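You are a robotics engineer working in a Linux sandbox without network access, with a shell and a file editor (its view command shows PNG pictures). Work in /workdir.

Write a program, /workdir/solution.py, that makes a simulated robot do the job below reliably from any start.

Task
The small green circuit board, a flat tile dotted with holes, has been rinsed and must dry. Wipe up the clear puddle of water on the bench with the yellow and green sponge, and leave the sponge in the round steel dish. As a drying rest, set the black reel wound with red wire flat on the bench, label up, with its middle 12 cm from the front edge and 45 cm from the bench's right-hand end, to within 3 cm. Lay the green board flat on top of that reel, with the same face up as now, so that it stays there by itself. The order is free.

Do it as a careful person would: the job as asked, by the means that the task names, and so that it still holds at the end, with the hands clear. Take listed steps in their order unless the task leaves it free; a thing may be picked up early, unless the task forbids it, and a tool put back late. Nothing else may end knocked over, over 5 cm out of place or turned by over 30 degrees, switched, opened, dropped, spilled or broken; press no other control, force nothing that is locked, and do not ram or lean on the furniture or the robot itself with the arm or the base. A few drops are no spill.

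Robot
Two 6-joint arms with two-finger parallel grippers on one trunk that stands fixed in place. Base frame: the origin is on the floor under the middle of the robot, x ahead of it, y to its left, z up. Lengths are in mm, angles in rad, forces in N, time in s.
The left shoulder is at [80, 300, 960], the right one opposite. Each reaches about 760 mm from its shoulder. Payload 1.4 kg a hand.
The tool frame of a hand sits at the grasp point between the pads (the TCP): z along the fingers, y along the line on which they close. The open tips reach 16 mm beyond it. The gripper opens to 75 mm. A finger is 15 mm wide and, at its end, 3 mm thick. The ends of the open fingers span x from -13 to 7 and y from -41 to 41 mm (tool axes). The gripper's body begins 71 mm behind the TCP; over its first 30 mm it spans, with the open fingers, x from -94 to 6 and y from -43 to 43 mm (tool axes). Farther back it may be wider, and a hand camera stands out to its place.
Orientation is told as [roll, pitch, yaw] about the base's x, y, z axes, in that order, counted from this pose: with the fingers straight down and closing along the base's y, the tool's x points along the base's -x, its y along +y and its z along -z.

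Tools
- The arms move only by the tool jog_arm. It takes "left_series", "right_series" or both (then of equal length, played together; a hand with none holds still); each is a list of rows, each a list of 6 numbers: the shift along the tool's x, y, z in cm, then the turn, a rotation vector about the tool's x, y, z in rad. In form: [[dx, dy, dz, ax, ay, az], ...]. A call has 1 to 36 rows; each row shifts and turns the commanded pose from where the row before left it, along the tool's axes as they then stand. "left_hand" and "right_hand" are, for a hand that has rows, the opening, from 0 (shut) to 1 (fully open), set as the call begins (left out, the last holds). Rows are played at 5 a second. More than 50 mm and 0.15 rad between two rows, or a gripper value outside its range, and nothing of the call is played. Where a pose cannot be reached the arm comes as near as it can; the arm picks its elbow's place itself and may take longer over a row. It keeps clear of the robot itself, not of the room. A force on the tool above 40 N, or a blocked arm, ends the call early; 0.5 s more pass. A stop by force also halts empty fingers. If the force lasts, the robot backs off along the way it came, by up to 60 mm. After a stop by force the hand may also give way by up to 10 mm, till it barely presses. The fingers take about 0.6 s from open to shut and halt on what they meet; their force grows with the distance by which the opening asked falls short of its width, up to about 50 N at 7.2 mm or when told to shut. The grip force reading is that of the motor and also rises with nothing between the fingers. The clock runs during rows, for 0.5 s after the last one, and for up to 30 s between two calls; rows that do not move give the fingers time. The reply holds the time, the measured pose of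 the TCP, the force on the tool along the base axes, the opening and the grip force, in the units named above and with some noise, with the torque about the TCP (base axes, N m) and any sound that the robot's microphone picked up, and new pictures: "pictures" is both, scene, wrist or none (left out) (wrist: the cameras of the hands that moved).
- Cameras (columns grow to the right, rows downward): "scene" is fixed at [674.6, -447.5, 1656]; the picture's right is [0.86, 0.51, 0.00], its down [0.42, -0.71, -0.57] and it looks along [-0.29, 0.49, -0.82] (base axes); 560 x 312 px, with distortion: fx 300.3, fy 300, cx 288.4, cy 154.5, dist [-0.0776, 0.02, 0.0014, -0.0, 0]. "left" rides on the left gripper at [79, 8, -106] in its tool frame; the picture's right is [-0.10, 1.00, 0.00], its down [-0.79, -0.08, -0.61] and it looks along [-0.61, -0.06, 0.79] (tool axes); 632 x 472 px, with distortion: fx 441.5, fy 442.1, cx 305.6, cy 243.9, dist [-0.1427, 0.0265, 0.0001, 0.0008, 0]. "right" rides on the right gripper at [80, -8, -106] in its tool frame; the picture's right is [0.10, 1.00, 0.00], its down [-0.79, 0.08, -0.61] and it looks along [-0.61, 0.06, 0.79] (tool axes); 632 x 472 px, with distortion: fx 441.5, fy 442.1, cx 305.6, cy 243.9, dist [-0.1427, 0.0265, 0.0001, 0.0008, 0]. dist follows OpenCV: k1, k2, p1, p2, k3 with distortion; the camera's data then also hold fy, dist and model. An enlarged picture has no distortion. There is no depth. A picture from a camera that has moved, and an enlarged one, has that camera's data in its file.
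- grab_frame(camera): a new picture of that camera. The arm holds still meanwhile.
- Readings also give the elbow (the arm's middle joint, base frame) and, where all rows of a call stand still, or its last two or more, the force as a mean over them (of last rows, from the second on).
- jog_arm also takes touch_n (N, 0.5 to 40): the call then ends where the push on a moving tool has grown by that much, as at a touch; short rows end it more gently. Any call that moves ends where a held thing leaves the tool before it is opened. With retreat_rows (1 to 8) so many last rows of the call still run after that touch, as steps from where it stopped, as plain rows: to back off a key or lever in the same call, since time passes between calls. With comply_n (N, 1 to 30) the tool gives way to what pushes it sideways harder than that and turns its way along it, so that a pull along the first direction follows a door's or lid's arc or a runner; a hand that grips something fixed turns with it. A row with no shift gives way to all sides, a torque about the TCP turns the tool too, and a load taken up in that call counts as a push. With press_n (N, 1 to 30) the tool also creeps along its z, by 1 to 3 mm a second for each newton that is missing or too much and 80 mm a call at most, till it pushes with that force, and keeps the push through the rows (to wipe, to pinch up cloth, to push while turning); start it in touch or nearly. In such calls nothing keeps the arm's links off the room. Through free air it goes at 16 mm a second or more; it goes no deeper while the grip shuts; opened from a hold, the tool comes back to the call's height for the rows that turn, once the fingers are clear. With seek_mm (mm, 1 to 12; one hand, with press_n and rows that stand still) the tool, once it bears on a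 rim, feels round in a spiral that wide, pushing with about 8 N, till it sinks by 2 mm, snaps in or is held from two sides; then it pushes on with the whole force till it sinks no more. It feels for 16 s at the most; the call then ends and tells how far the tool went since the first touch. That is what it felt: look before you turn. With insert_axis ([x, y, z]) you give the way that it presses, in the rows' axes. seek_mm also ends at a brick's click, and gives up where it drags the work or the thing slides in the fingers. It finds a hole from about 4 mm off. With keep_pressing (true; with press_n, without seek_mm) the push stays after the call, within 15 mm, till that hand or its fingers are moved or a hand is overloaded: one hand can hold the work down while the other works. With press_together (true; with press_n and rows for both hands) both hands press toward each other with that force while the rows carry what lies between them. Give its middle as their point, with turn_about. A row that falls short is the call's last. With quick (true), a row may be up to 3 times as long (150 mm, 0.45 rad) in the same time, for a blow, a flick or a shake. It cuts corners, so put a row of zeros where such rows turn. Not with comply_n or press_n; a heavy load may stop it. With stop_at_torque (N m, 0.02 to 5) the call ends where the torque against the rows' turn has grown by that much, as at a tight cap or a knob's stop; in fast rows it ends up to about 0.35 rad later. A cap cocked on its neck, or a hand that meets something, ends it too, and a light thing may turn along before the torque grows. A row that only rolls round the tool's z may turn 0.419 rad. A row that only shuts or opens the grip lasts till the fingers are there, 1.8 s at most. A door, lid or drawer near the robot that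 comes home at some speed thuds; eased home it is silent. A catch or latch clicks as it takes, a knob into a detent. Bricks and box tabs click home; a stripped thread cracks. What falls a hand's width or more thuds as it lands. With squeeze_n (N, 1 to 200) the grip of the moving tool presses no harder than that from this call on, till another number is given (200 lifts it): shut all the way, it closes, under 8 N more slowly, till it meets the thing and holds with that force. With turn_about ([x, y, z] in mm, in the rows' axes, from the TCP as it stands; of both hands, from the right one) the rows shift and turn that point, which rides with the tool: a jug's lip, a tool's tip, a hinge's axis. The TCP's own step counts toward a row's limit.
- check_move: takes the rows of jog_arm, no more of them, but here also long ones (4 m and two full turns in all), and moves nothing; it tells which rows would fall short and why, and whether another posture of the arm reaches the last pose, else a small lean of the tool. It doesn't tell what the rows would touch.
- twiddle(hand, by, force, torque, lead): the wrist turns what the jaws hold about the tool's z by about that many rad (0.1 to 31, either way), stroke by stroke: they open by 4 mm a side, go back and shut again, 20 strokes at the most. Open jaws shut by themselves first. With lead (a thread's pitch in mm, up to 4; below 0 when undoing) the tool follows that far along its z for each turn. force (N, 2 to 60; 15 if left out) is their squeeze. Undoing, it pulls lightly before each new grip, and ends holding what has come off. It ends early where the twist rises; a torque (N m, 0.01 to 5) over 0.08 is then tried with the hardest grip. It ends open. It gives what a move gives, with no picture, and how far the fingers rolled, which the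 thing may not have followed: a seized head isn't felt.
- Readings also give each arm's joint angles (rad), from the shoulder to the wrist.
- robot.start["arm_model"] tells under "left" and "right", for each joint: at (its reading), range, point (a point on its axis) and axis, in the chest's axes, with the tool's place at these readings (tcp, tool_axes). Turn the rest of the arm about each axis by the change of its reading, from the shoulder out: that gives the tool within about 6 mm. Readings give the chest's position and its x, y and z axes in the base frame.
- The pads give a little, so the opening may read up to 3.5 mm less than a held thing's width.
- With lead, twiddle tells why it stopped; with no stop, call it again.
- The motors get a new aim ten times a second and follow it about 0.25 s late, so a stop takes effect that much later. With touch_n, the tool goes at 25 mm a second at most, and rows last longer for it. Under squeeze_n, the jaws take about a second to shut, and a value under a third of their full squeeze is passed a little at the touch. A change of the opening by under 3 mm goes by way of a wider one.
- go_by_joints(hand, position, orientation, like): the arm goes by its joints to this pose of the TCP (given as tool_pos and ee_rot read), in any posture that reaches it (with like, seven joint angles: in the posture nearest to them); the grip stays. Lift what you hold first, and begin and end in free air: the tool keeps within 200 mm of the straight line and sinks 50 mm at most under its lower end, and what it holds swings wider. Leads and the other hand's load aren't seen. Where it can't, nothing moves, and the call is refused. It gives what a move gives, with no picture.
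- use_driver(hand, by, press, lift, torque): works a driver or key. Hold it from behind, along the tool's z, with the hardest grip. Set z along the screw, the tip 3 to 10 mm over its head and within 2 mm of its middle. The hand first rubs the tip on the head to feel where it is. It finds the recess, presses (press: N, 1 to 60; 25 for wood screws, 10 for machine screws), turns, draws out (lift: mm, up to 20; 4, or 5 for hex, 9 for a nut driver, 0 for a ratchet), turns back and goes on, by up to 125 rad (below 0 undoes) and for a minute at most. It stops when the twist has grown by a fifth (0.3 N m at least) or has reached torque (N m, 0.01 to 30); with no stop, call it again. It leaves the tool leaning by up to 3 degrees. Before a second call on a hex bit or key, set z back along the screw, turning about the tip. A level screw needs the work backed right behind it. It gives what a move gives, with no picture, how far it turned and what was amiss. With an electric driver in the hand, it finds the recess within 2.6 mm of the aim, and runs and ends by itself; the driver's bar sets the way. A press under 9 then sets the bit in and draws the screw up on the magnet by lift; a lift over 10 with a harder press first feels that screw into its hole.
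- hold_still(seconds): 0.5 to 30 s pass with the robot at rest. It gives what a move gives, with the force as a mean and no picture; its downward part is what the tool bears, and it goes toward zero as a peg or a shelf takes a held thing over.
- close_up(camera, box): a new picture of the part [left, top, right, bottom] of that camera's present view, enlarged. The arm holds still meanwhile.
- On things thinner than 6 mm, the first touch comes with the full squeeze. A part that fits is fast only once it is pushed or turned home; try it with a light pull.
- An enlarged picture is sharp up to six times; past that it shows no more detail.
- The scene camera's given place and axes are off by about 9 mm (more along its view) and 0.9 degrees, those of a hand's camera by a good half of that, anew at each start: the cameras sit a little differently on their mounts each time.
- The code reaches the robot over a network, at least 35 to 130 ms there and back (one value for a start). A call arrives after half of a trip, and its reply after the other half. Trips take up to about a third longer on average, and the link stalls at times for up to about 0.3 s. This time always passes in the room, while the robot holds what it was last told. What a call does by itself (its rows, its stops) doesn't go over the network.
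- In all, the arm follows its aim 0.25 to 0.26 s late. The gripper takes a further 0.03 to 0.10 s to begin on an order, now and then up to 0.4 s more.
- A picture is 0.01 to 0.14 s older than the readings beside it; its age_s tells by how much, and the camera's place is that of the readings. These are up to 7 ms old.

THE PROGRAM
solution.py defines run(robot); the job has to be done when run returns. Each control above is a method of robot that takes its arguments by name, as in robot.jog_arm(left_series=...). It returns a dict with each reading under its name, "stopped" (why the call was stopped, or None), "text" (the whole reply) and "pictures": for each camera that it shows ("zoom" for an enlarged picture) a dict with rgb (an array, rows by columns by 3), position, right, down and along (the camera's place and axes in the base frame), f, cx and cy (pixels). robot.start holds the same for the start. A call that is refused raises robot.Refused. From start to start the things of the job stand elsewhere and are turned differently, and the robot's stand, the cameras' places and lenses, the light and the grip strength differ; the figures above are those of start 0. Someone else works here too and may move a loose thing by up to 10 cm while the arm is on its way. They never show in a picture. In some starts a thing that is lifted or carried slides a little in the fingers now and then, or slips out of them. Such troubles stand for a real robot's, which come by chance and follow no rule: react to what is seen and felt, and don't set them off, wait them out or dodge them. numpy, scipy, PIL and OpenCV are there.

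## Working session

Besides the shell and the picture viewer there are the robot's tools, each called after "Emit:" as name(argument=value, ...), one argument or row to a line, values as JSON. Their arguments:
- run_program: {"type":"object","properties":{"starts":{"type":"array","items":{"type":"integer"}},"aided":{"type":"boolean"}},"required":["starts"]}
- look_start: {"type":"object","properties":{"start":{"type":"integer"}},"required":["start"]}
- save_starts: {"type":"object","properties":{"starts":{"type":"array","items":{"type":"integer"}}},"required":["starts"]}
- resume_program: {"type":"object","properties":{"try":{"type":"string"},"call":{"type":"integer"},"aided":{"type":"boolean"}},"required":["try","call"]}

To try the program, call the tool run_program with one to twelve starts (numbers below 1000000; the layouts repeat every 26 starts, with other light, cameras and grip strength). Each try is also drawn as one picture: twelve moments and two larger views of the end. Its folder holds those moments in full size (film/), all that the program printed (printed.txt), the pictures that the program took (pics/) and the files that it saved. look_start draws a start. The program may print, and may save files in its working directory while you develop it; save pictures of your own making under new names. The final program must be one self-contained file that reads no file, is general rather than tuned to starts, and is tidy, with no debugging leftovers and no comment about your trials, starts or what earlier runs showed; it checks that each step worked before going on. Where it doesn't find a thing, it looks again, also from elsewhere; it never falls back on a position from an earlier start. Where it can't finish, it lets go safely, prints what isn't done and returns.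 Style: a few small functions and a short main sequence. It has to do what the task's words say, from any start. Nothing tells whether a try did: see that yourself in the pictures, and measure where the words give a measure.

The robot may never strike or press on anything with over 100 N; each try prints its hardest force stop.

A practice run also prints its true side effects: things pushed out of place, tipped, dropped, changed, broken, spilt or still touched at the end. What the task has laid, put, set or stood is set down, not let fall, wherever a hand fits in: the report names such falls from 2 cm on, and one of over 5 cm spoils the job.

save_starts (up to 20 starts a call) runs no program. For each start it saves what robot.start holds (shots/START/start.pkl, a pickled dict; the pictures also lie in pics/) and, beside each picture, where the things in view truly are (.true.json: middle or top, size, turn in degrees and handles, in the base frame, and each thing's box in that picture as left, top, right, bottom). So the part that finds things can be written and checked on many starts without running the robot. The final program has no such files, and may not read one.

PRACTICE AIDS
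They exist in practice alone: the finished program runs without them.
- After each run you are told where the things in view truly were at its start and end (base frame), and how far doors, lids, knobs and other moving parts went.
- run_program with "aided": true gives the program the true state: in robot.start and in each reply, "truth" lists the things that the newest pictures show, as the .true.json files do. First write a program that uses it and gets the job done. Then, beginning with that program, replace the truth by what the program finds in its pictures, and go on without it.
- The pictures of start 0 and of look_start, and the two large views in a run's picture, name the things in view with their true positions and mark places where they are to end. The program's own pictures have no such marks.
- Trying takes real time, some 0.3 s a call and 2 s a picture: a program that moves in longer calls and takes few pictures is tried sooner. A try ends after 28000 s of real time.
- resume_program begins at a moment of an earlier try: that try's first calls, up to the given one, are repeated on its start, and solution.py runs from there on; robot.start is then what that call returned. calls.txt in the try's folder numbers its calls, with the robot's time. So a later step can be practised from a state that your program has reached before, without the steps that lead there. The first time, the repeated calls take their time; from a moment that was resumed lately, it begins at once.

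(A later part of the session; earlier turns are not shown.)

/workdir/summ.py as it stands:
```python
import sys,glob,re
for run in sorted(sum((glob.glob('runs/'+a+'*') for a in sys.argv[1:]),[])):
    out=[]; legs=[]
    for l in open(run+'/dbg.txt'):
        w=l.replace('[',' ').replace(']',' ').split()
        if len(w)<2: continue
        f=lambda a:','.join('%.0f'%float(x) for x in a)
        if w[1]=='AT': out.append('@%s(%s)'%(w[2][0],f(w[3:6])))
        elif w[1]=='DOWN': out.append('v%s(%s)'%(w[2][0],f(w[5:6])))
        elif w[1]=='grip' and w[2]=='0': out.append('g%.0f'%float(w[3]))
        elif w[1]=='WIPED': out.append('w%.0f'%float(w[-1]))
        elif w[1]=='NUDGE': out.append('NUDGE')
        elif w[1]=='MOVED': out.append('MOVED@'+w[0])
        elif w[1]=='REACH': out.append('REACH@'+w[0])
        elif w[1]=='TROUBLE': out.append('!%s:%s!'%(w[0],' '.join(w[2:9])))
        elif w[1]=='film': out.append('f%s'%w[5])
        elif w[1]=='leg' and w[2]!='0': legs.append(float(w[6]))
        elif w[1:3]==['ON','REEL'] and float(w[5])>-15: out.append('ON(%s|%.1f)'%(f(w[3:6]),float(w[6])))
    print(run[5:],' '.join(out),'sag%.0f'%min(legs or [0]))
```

Emit:
run_program(
  starts=[70,71,72,73,75,76,77,80,100],
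)

```text
start 70: the program ran to its end; ended at 254 s after 167 calls; force stops 0; side effects: none; picture: runs/013_start70/film.png
truly, at the start (base frame, mm): sponge middle [529.0, -85.0, 876.0]; steel parts dish middle [517.0, -248.0, 881.0], turned 70.0 degrees; red wire reel middle [530.0, 160.0, 875.0], turned -90.0 degrees; lab bench top top [500.0, 300.0, 860.0], turned -90.0 degrees; green practice board middle [570.0, 40.0, 864.0], turned -90.0 degrees; rechargeable aa cell middle [665.0, 185.0, 867.0], turned -18.0 degrees; rechargeable aa cell middle [650.0, 150.0, 867.0], turned 8.0 degrees; rechargeable aa cell middle [645.0, 95.0, 867.0], turned 40.0 degrees; pliers middle [663.0, 528.0, 868.0], turned -80.0 degrees; rechargeable aa cell middle [700.0, 110.0, 867.0], turned -65.0 degrees; cross screwdriver middle [650.0, -50.0, 875.0], turned -85.0 degrees; marker pen middle [715.0, -50.0, 869.0], turned -76.0 degrees; scale power button middle [777.0, 120.0, 888.0], slid to -0.0 (shut 0.0, open 2.0); safety goggles middle [830.0, -150.0, 897.0], turned -90.0 degrees; scale tare button middle [777.0, 60.0, 888.0], slid to -0.0 (shut 0.0, open 2.0)
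truly, at the end (base frame, mm): sponge middle [519.0, -247.0, 890.0]; steel parts dish middle [517.0, -248.0, 881.0], turned 70.0 degrees; red wire reel middle [467.0, -22.0, 875.0], turned -112.0 degrees; green practice board middle [466.0, -24.0, 887.0], turned -128.0 degrees; rechargeable aa cell middle [650.0, 150.0, 867.0], turned 8.0 degrees; rechargeable aa cell middle [665.0, 185.0, 867.0], turned -18.0 degrees
truly, parts that move: scale power button slides from 0 (shut) to 2 (open) mm: -0 at the start, -0 to -0 on the way, -0 at the end; scale tare button slides from 0 (shut) to 2 (open) mm: -0 at the start, -0 to -0 on the way, -0 at the end; tester spring contact slides from 0 (shut) to 5 (open) mm: -0 at the start, -0 to -0 on the way, -0 at the end; cell test button slides from 0 (shut) to 2 (open) mm: -0 at the start, -0 to -0 on the way, -0 at the end; charger spring contact slides from 0 (shut) to 5 (open) mm: -0 at the start, -0 to -0 on the way, -0 at the end

start 71: the program ran to its end; ended at 245 s after 161 calls; force stops 0; side effects: none; picture: runs/013_start71/film.png
truly, at the start (base frame, mm): sponge middle [511.0, -51.0, 876.0]; steel parts dish middle [445.0, -221.0, 881.0], turned 86.0 degrees; red wire reel middle [530.0, 210.0, 875.0], turned -90.0 degrees; lab bench top top [500.0, 350.0, 860.0], turned -90.0 degrees; green practice board middle [570.0, 90.0, 864.0], turned -90.0 degrees; rechargeable aa cell middle [650.0, 200.0, 867.0], turned 8.0 degrees; rechargeable aa cell middle [665.0, 235.0, 867.0], turned -18.0 degrees; rechargeable aa cell middle [645.0, 145.0, 867.0], turned 40.0 degrees; rechargeable aa cell middle [700.0, 160.0, 867.0], turned -65.0 degrees; cross screwdriver middle [650.0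, 0.0, 875.0], turned -85.0 degrees; pliers middle [663.0, 578.0, 868.0], turned -80.0 degrees; scale power button middle [777.0, 170.0, 888.0], slid to -0.0 (shut 0.0, open 2.0); scale tare button middle [777.0, 110.0, 888.0], slid to -0.0 (shut 0.0, open 2.0); marker pen middle [715.0, 0.0, 869.0], turned -76.0 degrees
truly, at the end (base frame, mm): sponge middle [445.0, -219.0, 890.0]; steel parts dish middle [445.0, -221.0, 881.0], turned 86.0 degrees; red wire reel middle [476.0, 25.0, 875.0], turned -108.0 degrees; lab bench top top [500.0, 350.0, 860.0], turned -90.0 degrees; green practice board middle [475.0, 23.0, 887.0], turned -123.0 degrees; rechargeable aa cell middle [650.0, 200.0, 867.0], turned 8.0 degrees; rechargeable aa cell middle [665.0, 235.0, 867.0], turned -18.0 degrees; rechargeable aa cell middle [645.0, 145.0, 867.0], turned 40.0 degrees
truly, parts that move: scale power button slides from 0 (shut) to 2 (open) mm: -0 at the start, -0 to -0 on the way, -0 at the end; scale tare button slides from 0 (shut) to 2 (open) mm: -0 at the start, -0 to -0 on the way, -0 at the end; cell test button slides from 0 (shut) to 2 (open) mm: -0 at the start, -0 to -0 on the way, -0 at the end; tester spring contact slides from 0 (shut) to 5 (open) mm: -0 at the start, -0 to -0 on the way, -0 at the end

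start 72: the program ran to its end; ended at 268 s after 170 calls; force stops 0; side effects: none; picture: runs/013_start72/film.png
truly, at the start (base frame, mm): sponge middle [476.0, -59.0, 876.0]; steel parts dish middle [514.0, -257.0, 881.0], turned -65.0 degrees; red wire reel middle [530.0, 210.0, 875.0], turned -90.0 degrees; lab bench top top [500.0, 350.0, 860.0], turned -90.0 degrees; green practice board middle [570.0, 90.0, 864.0], turned -90.0 degrees; rechargeable aa cell middle [650.0, 200.0, 867.0], turned 8.0 degrees; cell tester middle [680.0, 330.0, 880.0], turned -90.0 degrees; rechargeable aa cell middle [645.0, 145.0, 867.0], turned 40.0 degrees; cross screwdriver middle [650.0, 0.0, 875.0], turned -85.0 degrees
truly, at the end (base frame, mm): sponge middle [516.0, -257.0, 890.0]; steel parts dish middle [514.0, -257.0, 881.0], turned -65.0 degrees; red wire reel middle [472.0, 29.0, 875.0], turned -110.0 degrees; lab bench top top [500.0, 350.0, 860.0], turned -90.0 degrees; green practice board middle [474.0, 25.0, 887.0], turned -123.0 degrees
truly, parts that move: scale tare button slides from 0 (shut) to 2 (open) mm: -0 at the start, -0 to -0 on the way, -0 at the end; scale power button slides from 0 (shut) to 2 (open) mm: -0 at the start, -0 to -0 on the way, -0 at the end; cell test button slides from 0 (shut) to 2 (open) mm: -0 at the start, -0 to -0 on the way, -0 at the end; tester spring contact slides from 0 (shut) to 5 (open) mm: -0 at the start, -0 to -0 on the way, -0 at the end

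start 73: the program ran to its end; ended at 255 s after 160 calls; force stops 0; side effects: none; picture: runs/013_start73/film.png
truly, at the start (base frame, mm): sponge middle [409.0, -49.0, 876.0]; steel parts dish middle [484.0, -234.0, 881.0], turned 167.0 degrees; red wire reel middle [480.0, 210.0, 875.0], turned -90.0 degrees; lab bench top top [450.0, 350.0, 860.0], turned -90.0 degrees; green practice board middle [520.0, 90.0, 864.0], turned -90.0 degrees; rechargeable aa cell middle [600.0, 200.0, 867.0], turned 8.0 degrees; rechargeable aa cell middle [615.0, 235.0, 867.0], turned -18.0 degrees; cell tester middle [630.0, 330.0, 880.0], turned -90.0 degrees; 680 ohm resistor strip middle [600.0, 430.0, 861.0], turned -73.0 degrees; rechargeable aa cell middle [595.0, 145.0, 867.0], turned 40.0 degrees; rechargeable aa cell middle [650.0, 160.0, 867.0], turned -65.0 degrees; insulating tape middle [680.0, 440.0, 869.0], turned -90.0 degrees; cross screwdriver middle [600.0, 0.0, 875.0], turned -85.0 degrees; pliers middle [613.0, 578.0, 868.0], turned -80.0 degrees; marker pen middle [665.0, 0.0, 869.0], turned -76.0 degrees
truly, at the end (base frame, mm): sponge middle [488.0, -233.0, 890.0]; steel parts dish middle [484.0, -234.0, 881.0], turned 167.0 degrees; red wire reel middle [422.0, 28.0, 875.0], turned -113.0 degrees; lab bench top top [450.0, 350.0, 860.0], turned -90.0 degrees; green practice board middle [423.0, 26.0, 887.0], turned -126.0 degrees; 680 ohm resistor strip middle [600.0, 430.0, 861.0], turned -73.0 degrees; rechargeable aa cell middle [600.0, 200.0, 867.0], turned 8.0 degrees; rechargeable aa cell middle [615.0, 235.0, 867.0], turned -18.0 degrees; cell tester middle [630.0, 330.0, 880.0], turned -90.0 degrees; rechargeable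 aa cell middle [595.0, 145.0, 867.0], turned 40.0 degrees; rechargeable aa cell middle [650.0, 160.0, 867.0], turned -65.0 degrees; pliers middle [613.0, 578.0, 868.0], turned -80.0 degrees; insulating tape middle [680.0, 440.0, 869.0], turned -90.0 degrees
truly, parts that move: scale power button slides from 0 (shut) to 2 (open) mm: -0 at the start, -0 to -0 on the way, -0 at the end; scale tare button slides from 0 (shut) to 2 (open) mm: -0 at the start, -0 to -0 on the way, -0 at the end; cell test button slides from 0 (shut) to 2 (open) mm: -0 at the start, -0 to -0 on the way, -0 at the end; tester spring contact slides from 0 (shut) to 5 (open) mm: -0 at the start, -0 to -0 on the way, -0 at the end

start 75: the program ran to its end; ended at 238 s after 158 calls; force stops 0; side effects: none; picture: runs/013_start75/film.png
truly, at the start (base frame, mm): sponge middle [613.0, -124.0, 876.0]; steel parts dish middle [423.0, -196.0, 881.0], turned -97.0 degrees; red wire reel middle [530.0, 260.0, 875.0], turned -90.0 degrees; lab bench top top [500.0, 400.0, 860.0], turned -90.0 degrees; green practice board middle [570.0, 140.0, 864.0], turned -90.0 degrees; rechargeable aa cell middle [650.0, 250.0, 867.0], turned 8.0 degrees; rechargeable aa cell middle [665.0, 285.0, 867.0], turned -18.0 degrees; rechargeable aa cell middle [645.0, 195.0, 867.0], turned 40.0 degrees; cell tester middle [680.0, 380.0, 880.0], turned -90.0 degrees; 680 ohm resistor strip middle [650.0, 480.0, 861.0], turned -73.0 degrees; rechargeable aa cell middle [700.0, 210.0, 867.0], turned -65.0 degrees; cross screwdriver middle [650.0, 50.0, 875.0], turned -85.0 degrees; insulating tape middle [730.0, 490.0, 869.0], turned -90.0 degrees; marker pen middle [715.0, 50.0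, 869.0], turned -76.0 degrees; pliers middle [663.0, 628.0, 868.0], turned -80.0 degrees
truly, at the end (base frame, mm): sponge middle [428.0, -200.0, 890.0]; steel parts dish middle [423.0, -196.0, 881.0], turned -98.0 degrees; red wire reel middle [471.0, 72.0, 875.0], turned -115.0 degrees; lab bench top top [500.0, 400.0, 860.0], turned -90.0 degrees; green practice board middle [472.0, 70.0, 887.0], turned -118.0 degrees; rechargeable aa cell middle [650.0, 250.0, 867.0], turned 8.0 degrees; rechargeable aa cell middle [645.0, 195.0, 867.0], turned 40.0 degrees; rechargeable aa cell middle [665.0, 285.0, 867.0], turned -18.0 degrees; cell tester middle [680.0, 380.0, 880.0], turned -90.0 degrees; 680 ohm resistor strip middle [650.0, 480.0, 861.0], turned -73.0 degrees
truly, parts that move: tester spring contact slides from 0 (shut) to 5 (open) mm: -0 at the start, -0 to -0 on the way, -0 at the end; scale tare button slides from 0 (shut) to 2 (open) mm: -0 at the start, -0 to -0 on the way, -0 at the end; scale power button slides from 0 (shut) to 2 (open) mm: -0 at the start, -0 to -0 on the way, -0 at the end; cell test button slides from 0 (shut) to 2 (open) mm: -0 at the start, -0 to -0 on the way, -0 at the end

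start 76: the program ran to its end; ended at 281 s after 186 calls; force stops 0; side effects: none; picture: runs/013_start76/film.png
truly, at the start (base frame, mm): sponge middle [612.0, -117.0, 876.0]; steel parts dish middle [418.0, -127.0, 881.0], turned -84.0 degrees; red wire reel middle [530.0, 260.0, 875.0], turned -90.0 degrees; lab bench top top [500.0, 400.0, 860.0], turned -90.0 degrees; green practice board middle [570.0, 140.0, 864.0], turned -90.0 degrees; rechargeable aa cell middle [650.0, 250.0, 867.0], turned 8.0 degrees; rechargeable aa cell middle [665.0, 285.0, 867.0], turned -18.0 degrees; rechargeable aa cell middle [645.0, 195.0, 867.0], turned 40.0 degrees; cell tester middle [680.0, 380.0, 880.0], turned -90.0 degrees; 680 ohm resistor strip middle [650.0, 480.0, 861.0], turned -73.0 degrees; rechargeable aa cell middle [700.0, 210.0, 867.0], turned -65.0 degrees; cross screwdriver middle [650.0, 50.0, 875.0], turned -85.0 degrees; insulating tape middle [730.0, 490.0, 869.0], turned -90.0 degrees; marker pen middle [715.0, 50.0, 869.0], turned -76.0 degrees; pliers middle [663.0, 628.0, 868.0], turned -80.0 degrees
truly, at the end (base frame, mm): sponge middle [426.0, -125.0, 890.0]; steel parts dish middle [418.0, -127.0, 881.0], turned -83.0 degrees; red wire reel middle [476.0, 70.0, 875.0], turned -112.0 degrees; lab bench top top [500.0, 400.0, 860.0], turned -90.0 degrees; green practice board middle [476.0, 68.0, 887.0], turned -118.0 degrees; rechargeable aa cell middle [650.0, 250.0, 867.0], turned 8.0 degrees; rechargeable aa cell middle [645.0, 195.0, 867.0], turned 40.0 degrees; rechargeable aa cell middle [665.0, 285.0, 867.0], turned -18.0 degrees; cell tester middle [680.0, 380.0, 880.0], turned -90.0 degrees; 680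 ohm resistor strip middle [650.0, 480.0, 861.0], turned -73.0 degrees
truly, parts that move: tester spring contact slides from 0 (shut) to 5 (open) mm: -0 at the start, -0 to -0 on the way, -0 at the end; scale tare button slides from 0 (shut) to 2 (open) mm: -0 at the start, -0 to -0 on the way, -0 at the end; scale power button slides from 0 (shut) to 2 (open) mm: -0 at the start, -0 to -0 on the way, -0 at the end; cell test button slides from 0 (shut) to 2 (open) mm: -0 at the start, -0 to -0 on the way, -0 at the end; flux remover bottle trigger turns from 0 (shut) to 20 (open) degrees: -0 at the start, -0 to -0 on the way, -0 at the end; top pedestal drawer slides from 0 (shut) to 455 (open) mm: 0 at the start, 0 to 0 on the way, 0 at the end

start 77: the program ran to its end; ended at 255 s after 172 calls; force stops 0; side effects: none; picture: runs/013_start77/film.png
truly, at the start (base frame, mm): sponge middle [465.0, 8.0, 876.0]; steel parts dish middle [500.0, -174.0, 881.0], turned -26.0 degrees; red wire reel middle [530.0, 260.0, 875.0], turned -90.0 degrees; lab bench top top [500.0, 400.0, 860.0], turned -90.0 degrees; green practice board middle [570.0, 140.0, 864.0], turned -90.0 degrees; rechargeable aa cell middle [650.0, 250.0, 867.0], turned 8.0 degrees; rechargeable aa cell middle [665.0, 285.0, 867.0], turned -18.0 degrees; rechargeable aa cell middle [645.0, 195.0, 867.0], turned 40.0 degrees; cell tester middle [680.0, 380.0, 880.0], turned -90.0 degrees; 680 ohm resistor strip middle [650.0, 480.0, 861.0], turned -73.0 degrees; rechargeable aa cell middle [700.0, 210.0, 867.0], turned -65.0 degrees; cross screwdriver middle [650.0, 50.0, 875.0], turned -85.0 degrees; insulating tape middle [730.0, 490.0, 869.0], turned -90.0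 degrees; scale power button middle [777.0, 220.0, 888.0], slid to -0.0 (shut 0.0, open 2.0); scale tare button middle [777.0, 160.0, 888.0], slid to -0.0 (shut 0.0, open 2.0); marker pen middle [715.0, 50.0, 869.0], turned -76.0 degrees
truly, at the end (base frame, mm): sponge middle [503.0, -171.0, 890.0]; steel parts dish middle [500.0, -174.0, 881.0], turned -26.0 degrees; red wire reel middle [470.0, 77.0, 875.0], turned -114.0 degrees; lab bench top top [500.0, 400.0, 860.0], turned -90.0 degrees; green practice board middle [471.0, 74.0, 887.0], turned -118.0 degrees; rechargeable aa cell middle [650.0, 250.0, 867.0], turned 8.0 degrees; rechargeable aa cell middle [645.0, 195.0, 867.0], turned 40.0 degrees; rechargeable aa cell middle [665.0, 285.0, 867.0], turned -18.0 degrees; cell tester middle [680.0, 380.0, 880.0], turned -90.0 degrees; 680 ohm resistor strip middle [650.0, 480.0, 861.0], turned -73.0 degrees
truly, parts that move: scale power button slides from 0 (shut) to 2 (open) mm: -0 at the start, -0 to -0 on the way, -0 at the end; scale tare button slides from 0 (shut) to 2 (open) mm: -0 at the start, -0 to -0 on the way, -0 at the end; tester spring contact slides from 0 (shut) to 5 (open) mm: -0 at the start, -0 to -0 on the way, -0 at the end; cell test button slides from 0 (shut) to 2 (open) mm: -0 at the start, -0 to -0 on the way, -0 at the end

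start 80: the program ran to its end; ended at 284 s after 175 calls; force stops 0; side effects: none; picture: runs/013_start80/film.png
truly, at the start (base frame, mm): sponge middle [609.0, -47.0, 876.0]; steel parts dish middle [460.0, -112.0, 881.0], turned -5.0 degrees; red wire reel middle [580.0, 260.0, 875.0], turned -90.0 degrees; lab bench top top [550.0, 400.0, 860.0], turned -90.0 degrees; green practice board middle [620.0, 140.0, 864.0], turned -90.0 degrees; rechargeable aa cell middle [700.0, 250.0, 867.0], turned 8.0 degrees; rechargeable aa cell middle [695.0, 195.0, 867.0], turned 40.0 degrees; rechargeable aa cell middle [715.0, 285.0, 867.0], turned -18.0 degrees; cell test button middle [730.0, 358.0, 891.0], slid to -0.0 (shut 0.0, open 2.0); cell tester middle [730.0, 380.0, 880.0], turned -90.0 degrees; 680 ohm resistor strip middle [700.0, 480.0, 861.0], turned -73.0 degrees; rechargeable aa cell middle [750.0, 210.0, 867.0], turned -65.0 degrees; cross screwdriver middle [700.0, 50.0, 875.0], turned -85.0 degrees; insulating tape middle [780.0, 490.0, 869.0], turned -90.0 degrees; marker pen middle [765.0, 50.0, 869.0], turned -76.0 degrees
truly, at the end (base frame, mm): sponge middle [463.0, -116.0, 890.0]; steel parts dish middle [460.0, -112.0, 881.0], turned -5.0 degrees; red wire reel middle [521.0, 72.0, 875.0], turned -112.0 degrees; lab bench top top [550.0, 400.0, 860.0], turned -90.0 degrees; green practice board middle [523.0, 69.0, 887.0], turned -115.0 degrees
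truly, parts that move: cell test button slides from 0 (shut) to 2 (open) mm: -0 at the start, -0 to -0 on the way, -0 at the end; tester spring contact slides from 0 (shut) to 5 (open) mm: -0 at the start, -0 to -0 on the way, -0 at the end; scale tare button slides from 0 (shut) to 2 (open) mm: -0 at the start, -0 to -0 on the way, -0 at the end; scale power button slides from 0 (shut) to 2 (open) mm: -0 at the start, -0 to -0 on the way, -0 at the end

start 100: the program ran to its end; ended at 272 s after 176 calls; force stops 0; side effects: none; picture: runs/013_start100/film.png
truly, at the start (base frame, mm): sponge middle [516.0, 33.0, 876.0]; steel parts dish middle [515.0, -171.0, 881.0], turned -125.0 degrees; red wire reel middle [580.0, 260.0, 875.0], turned -90.0 degrees; green practice board middle [620.0, 140.0, 864.0], turned -90.0 degrees; rechargeable aa cell middle [700.0, 250.0, 867.0], turned 8.0 degrees; rechargeable aa cell middle [695.0, 195.0, 867.0], turned 40.0 degrees; rechargeable aa cell middle [715.0, 285.0, 867.0], turned -18.0 degrees; rechargeable aa cell middle [750.0, 210.0, 867.0], turned -65.0 degrees; cross screwdriver middle [700.0, 50.0, 875.0], turned -85.0 degrees; scale power button middle [827.0, 220.0, 888.0], slid to -0.0 (shut 0.0, open 2.0); marker pen middle [765.0, 50.0, 869.0], turned -76.0 degrees
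truly, at the end (base frame, mm): sponge middle [515.0, -172.0, 890.0]; steel parts dish middle [515.0, -171.0, 881.0], turned -125.0 degrees; red wire reel middle [517.0, 79.0, 875.0], turned -112.0 degrees; green practice board middle [519.0, 75.0, 887.0], turned -115.0 degrees
truly, parts that move: scale power button slides from 0 (shut) to 2 (open) mm: -0 at the start, -0 to -0 on the way, -0 at the end; scale tare button slides from 0 (shut) to 2 (open) mm: -0 at the start, -0 to -0 on the way, -0 at the end; tester spring contact slides from 0 (shut) to 5 (open) mm: -0 at the start, -0 to -0 on the way, -0 at the end; cell test button slides from 0 (shut) to 2 (open) mm: -0 at the start, -0 to -0 on the way, -0 at the end
```

```bash
cd /workdir && python summ.py 013 && grep -l . runs/013_*/printed.txt; cat runs/013_*/printed.txt | head
```

```text
013_start100 NUDGE @s(1,0,0) g53 w47 w47 f0. vs(-0) @r(0,-0,2) g51 vr(5) @b(-1,1,1) g69 vb(-0) ON(1,-4,-2|5.9) sag-11
013_start70 @s(-1,0,-0) g51 w42 w42 f0.006 vs(2) @r(1,-1,2) g53 vr(4) @b(-1,1,1) g69 vb(-0) ON(-1,-3,-2|5.9) sag-5
013_start71 @s(0,-0,0) g53 w45 w42 f-0.005 vs(1) @r(-1,-0,2) g53 vr(5) @b(-0,-0,1) g69 vb(2) ON(-2,-1,-1|5.8) sag-11
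013_start72 @s(-0,1,-0) g54 w46 w45 f-0.006 vs(1) @r(0,0,1) g54 vr(4) @b(1,-0,2) g69 vb(-0) ON(-0,-3,-1|6.0) sag-11
013_start73 @s(1,0,-0) g50 w47 w39 f-0.004 vs(0) @r(0,1,1) g54 vr(3) @b(0,-1,1) g69 vb(0) ON(0,-2,-1|5.9) sag-9
013_start75 @s(1,1,-0) g52 w45 w44 f0. vs(2) @r(-1,0,1) g54 vr(2) @b(0,-0,1) g69 vb(1) ON(-1,-2,-0|5.6) sag-6
013_start76 NUDGE @s(-1,1,-4) g53 w43 w43 f-0.006 vs(2) REACH@95 @r(-0,-0,2) g54 vr(9) MOVED@144 @b(0,-0,1) g69 vb(2) ON(-2,-1,-0|5.8) sag-12
013_start77 @s(-0,0,1) g52 w47 w47 f-0.006 vs(2) @r(1,1,2) g54 vr(2) @b(3,-0,6) @b(-0,0,1) g69 vb(-1) ON(0,-3,-2|5.7) sag-8
013_start80 NUDGE @s(1,0,2) g50 w47 w47 f0.004 vs(4) @r(-1,0,1) g54 vr(1) @b(0,-1,-0) g69 vb(0) ON(-0,-3,-1|5.6) sag-11
```

View /workdir/runs/013_start80/film.png

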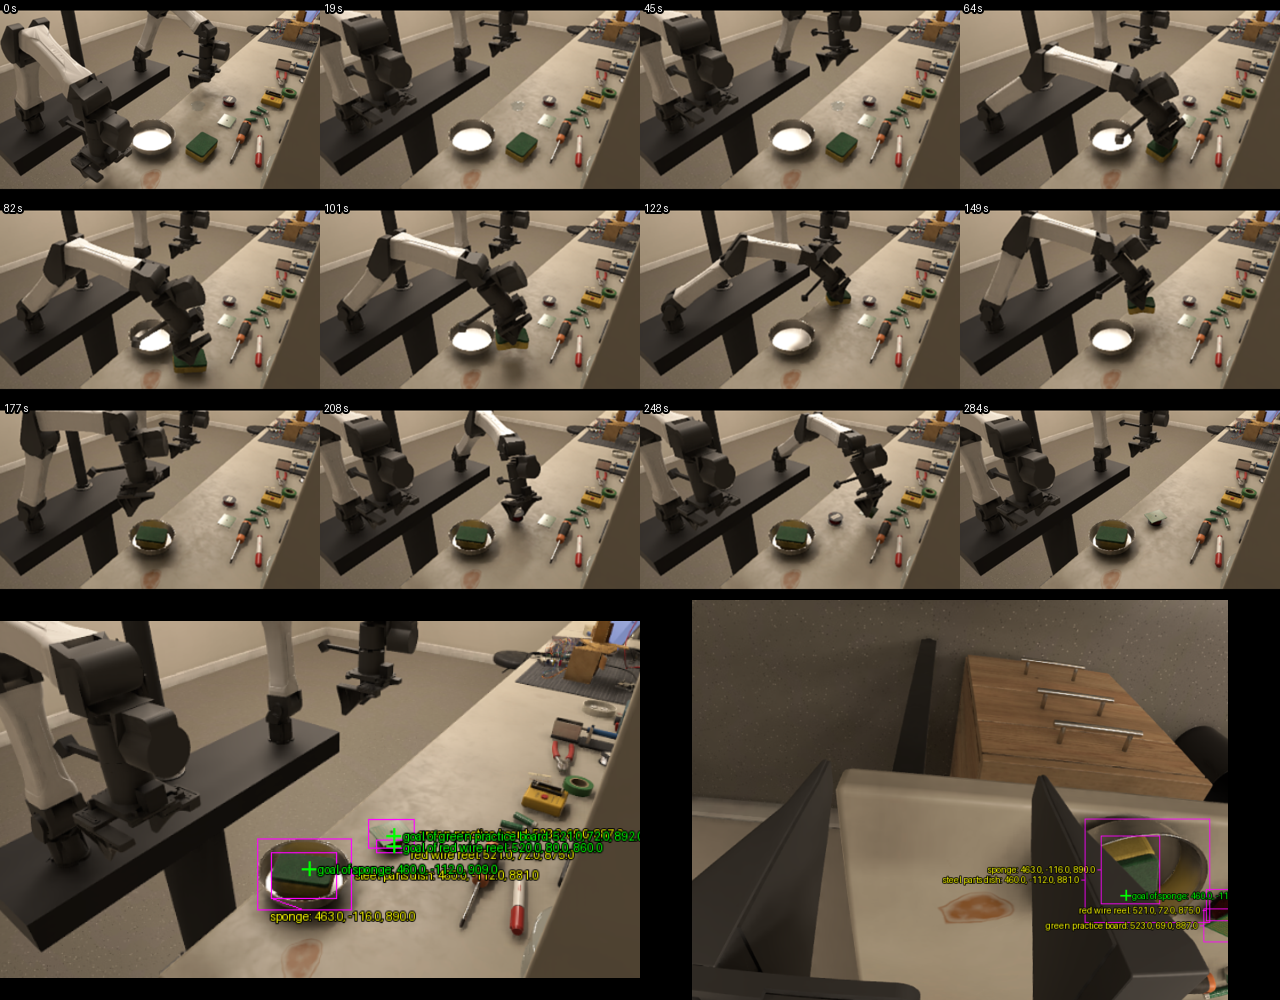

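```bash
cd /workdir && cat show.sh; sh show.sh 013_start76 REACH 8 6 | cut -c1-260; echo ----; grep -n -B14 -A16 "AT board" runs/013_start77/dbg.txt | cut -c1-200 | head -50
```

```text
# usage: show.sh run pattern before after
grep -E -B${3:-12} -A${4:-3} "$2" runs/$1/dbg.txt | cut -c1-150
88    settle [ 0.5 -0.4  6.8] [ 0.5 -1.2 -0.4] [-0.1  0.5  2.1]
89    settle [-1.  -0.8 -2.4] [-0.1  0.1 -0.1] [-2.2 -0.9  0.4]
90    settle [-0.6 -0.8 -2. ] [-0.1  0.1 -0.1] [-3.5 -0.9 -0.4]
91    settle [-0.5  0.3  0.2] [0.2 0.3 0.2] [-3.1 -0.4 -1.1]
92    settle [4.2 2.2 6.6] [ 0.5 -0.5  0.1] [-1.2 -0.4  3.1]
93    settle [4.2 2.  3.4] [ 0.6 -0.9  0.2] [0.6 1.3 3.6]
94    settle [4.1 1.7 2.8] [ 0.5 -1.   0.1] [1.1 0.5 4.1]
94 DOWN sponge [4.1 1.7 1.8] [1.1 0.5 4.1]
95 REACH right ["right hand out of reach, approached as far as the arm can: row 1 (row 1: the arm can't take that pose from this posture; short by 0.0
95 grip 75.0 74.5 0.0
99 sponge right share 1.00 strain 0.1 vis 90 rms 0.10 [ 429.508 -131.465  870.739    0.452   -0.004    0.001    0.003]
99 spot sponge [ 429.51 -131.47  870.74    0.45   -0.      0.      0.  ]
99 dish right [ 420.   -131.25  902.  ] 0.82
99 IN DISH [ 9.50744624 -0.21503673 10.73936518]
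102 reel left share 1.00 strain 4.0 vis 90 rms 0.09 [537.451 262.585 859.942  -0.      0.001   0.001  -0.005]
----
169-124 ON REEL [103.6193939   66.44573722 -23.7357995 ] 0.13027610303219847
170-124 PLAN board left -1 20
171-126 board left share 1.00 strain 1.3 vis 90 rms 0.01 [576.728 140.856 860.19    1.555  -0.     -0.      0.002]
172-126 spot board [577.   140.99 860.16   1.56  -0.    -0.     0.  ]
173-127    settle [-1.7  0.1  2. ] [-0.1  0.3  0.2] [-7.3  2.6  0.1]
174-128    settle [ 0.5 -1.9 -0.6] [-0.1  0.2  0.2] [-7.9  2.8 -0.2]
175-129 board left share 1.00 strain 0.3 vis 90 rms 0.02 [576.147 142.486 860.075   1.557  -0.     -0.001   0.001]
176-129 spot board [576.23 142.42 860.05   1.56  -0.    -0.     0.  ]
177-130    settle [ -1.5  -0.1 -13.7] [0.7 1.3 0.2] [ 7.3 -3.3  0.2]
178-131    settle [0.2 0.2 1. ] [ 0.3 -0.2 -0.3] [ 5.2 -2.5  0.2]
179-132    settle [-0.5  0.5  2. ] [ 0.1 -0.1 -0.2] [ 9.7 -3.5  3.5]
180-133    settle [-0.7  0.4  1.5] [ 0.  -0.1 -0. ] [-1.7 -0.2 -0.9]
181-134    settle [0.5 0.3 1.7] [-0.1 -0.4  0. ] [-1.5 -0.3 -0.5]
182-135    settle [ 2.7 -0.5  5.8] [-0.3 -0.8 -0.1] [-2.6  1.2 -0.2]
183:135 AT board [ 2.72939688 -0.43644838  5.82610821] [-2.6  1.2 -0.2]
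184-135 PLAN board left -1 20
185-138 board left share 1.00 strain 0.7 vis 90 rms 0.06 [577.161 141.297 860.152   1.554  -0.      0.      0.002]
186-138 spot board [577.16 141.3  860.15   1.55  -0.     0.     0.  ]
187-139    settle [-2.7 -2.5  8.8] [-0.4 -0.9  0. ] [-6.2  2.4 -1.2]
188-140    settle [ 0.9 -1.  -1.6] [-0.  -0.2 -0. ] [-7.8  2.5 -2.4]
189-141 board left share 1.00 strain 0.2 vis 88 rms 0.03 [576.019 144.019 859.899   1.559  -0.     -0.     -0.001]
190-141 spot board [576.14 143.92 859.86   1.56  -0.    -0.    -0.  ]
191-142    settle [ -1.6  -0.4 -10. ] [0.6 1.3 0. ] [ 6.4 -1.7 -0.6]
192-143    settle [-0.1  0.5 -3.7] [0.1 0.6 0. ] [-1.2  0.3 -2.5]
193-144    settle [-0.5  0.6  2. ] [-0.2 -0.5  0. ] [ 4.6 -1.2  0.3]
194-145    settle [ 3.5 -0.9 14.3] [-0.6 -1.6  0. ] [-10.9   3.3  -2.2]
195-146    settle [-0.3  0.3  0.7] [ 0.   0.2 -0. ] [ 6.3 -2.5  3.9]
196:146 AT board [-0.33828549  0.29382978  0.67147326] [ 6.3 -2.5  3.9]
197-147 grip 0 69.4 9.8
198-148    leg 0 45 [-1.1  1.1 -6.1]
199-149    settle [-1.5 -0.3 -6.1] [ 0.2  0.7 -0.1] [ 6.2 -1.9  0.4]
200-150    settle [ 3.4 -0.7 10.8] [-0.5 -1.4 -0.1] [-9.8  3.2 -3. ]
201-151    leg 1 45 [ 3.   1.7 -2.8]
202-152    leg 2 45 [-5.1  2.7 -8.4]
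203-153    leg 3 45 [ 0.2 -0.6  0.5]
204-154 board left share 1.00 strain 0.0 vis 71 rms 0.01 [473.71   74.568 904.542   1.072  -0.005  -0.008  -0.   ]
205-154 spot board [473.71  74.57 904.54   1.07  -0.01  -0.01  -0.  ]
206-154 reel left share 1.00 strain 0.0 vis 41 rms 0.07 [474.014  76.342 860.023  -0.5     0.      0.      0.001]
207-154 spot reel [473.97  75.98 860.02  -0.5    0.     0.     0.  ]
208-155    settle [ 0.5 -1.3  5.8] [-0.4 -0.6  0. ] [ 3.8 -1.5  0. ]
209-156    settle [-0.6 -0.6  1.8] [-0.3 -0.3 -0.1] [ 1.9 -1.9  0.8]
210-157    settle [-1.8  0.5  0.5] [-0.1  0.1 -0.3] [-4.1  3.3 -0.5]
211-158    settle [-0.6  0.  -0.6] [-0.1  0.1 -0.3] [-4.8  2.5 -0.8]
212-159    settle [ 2.  -2.3  4.6] [-0.4 -0.4 -0. ] [-0.6  0.2  2.2]
```

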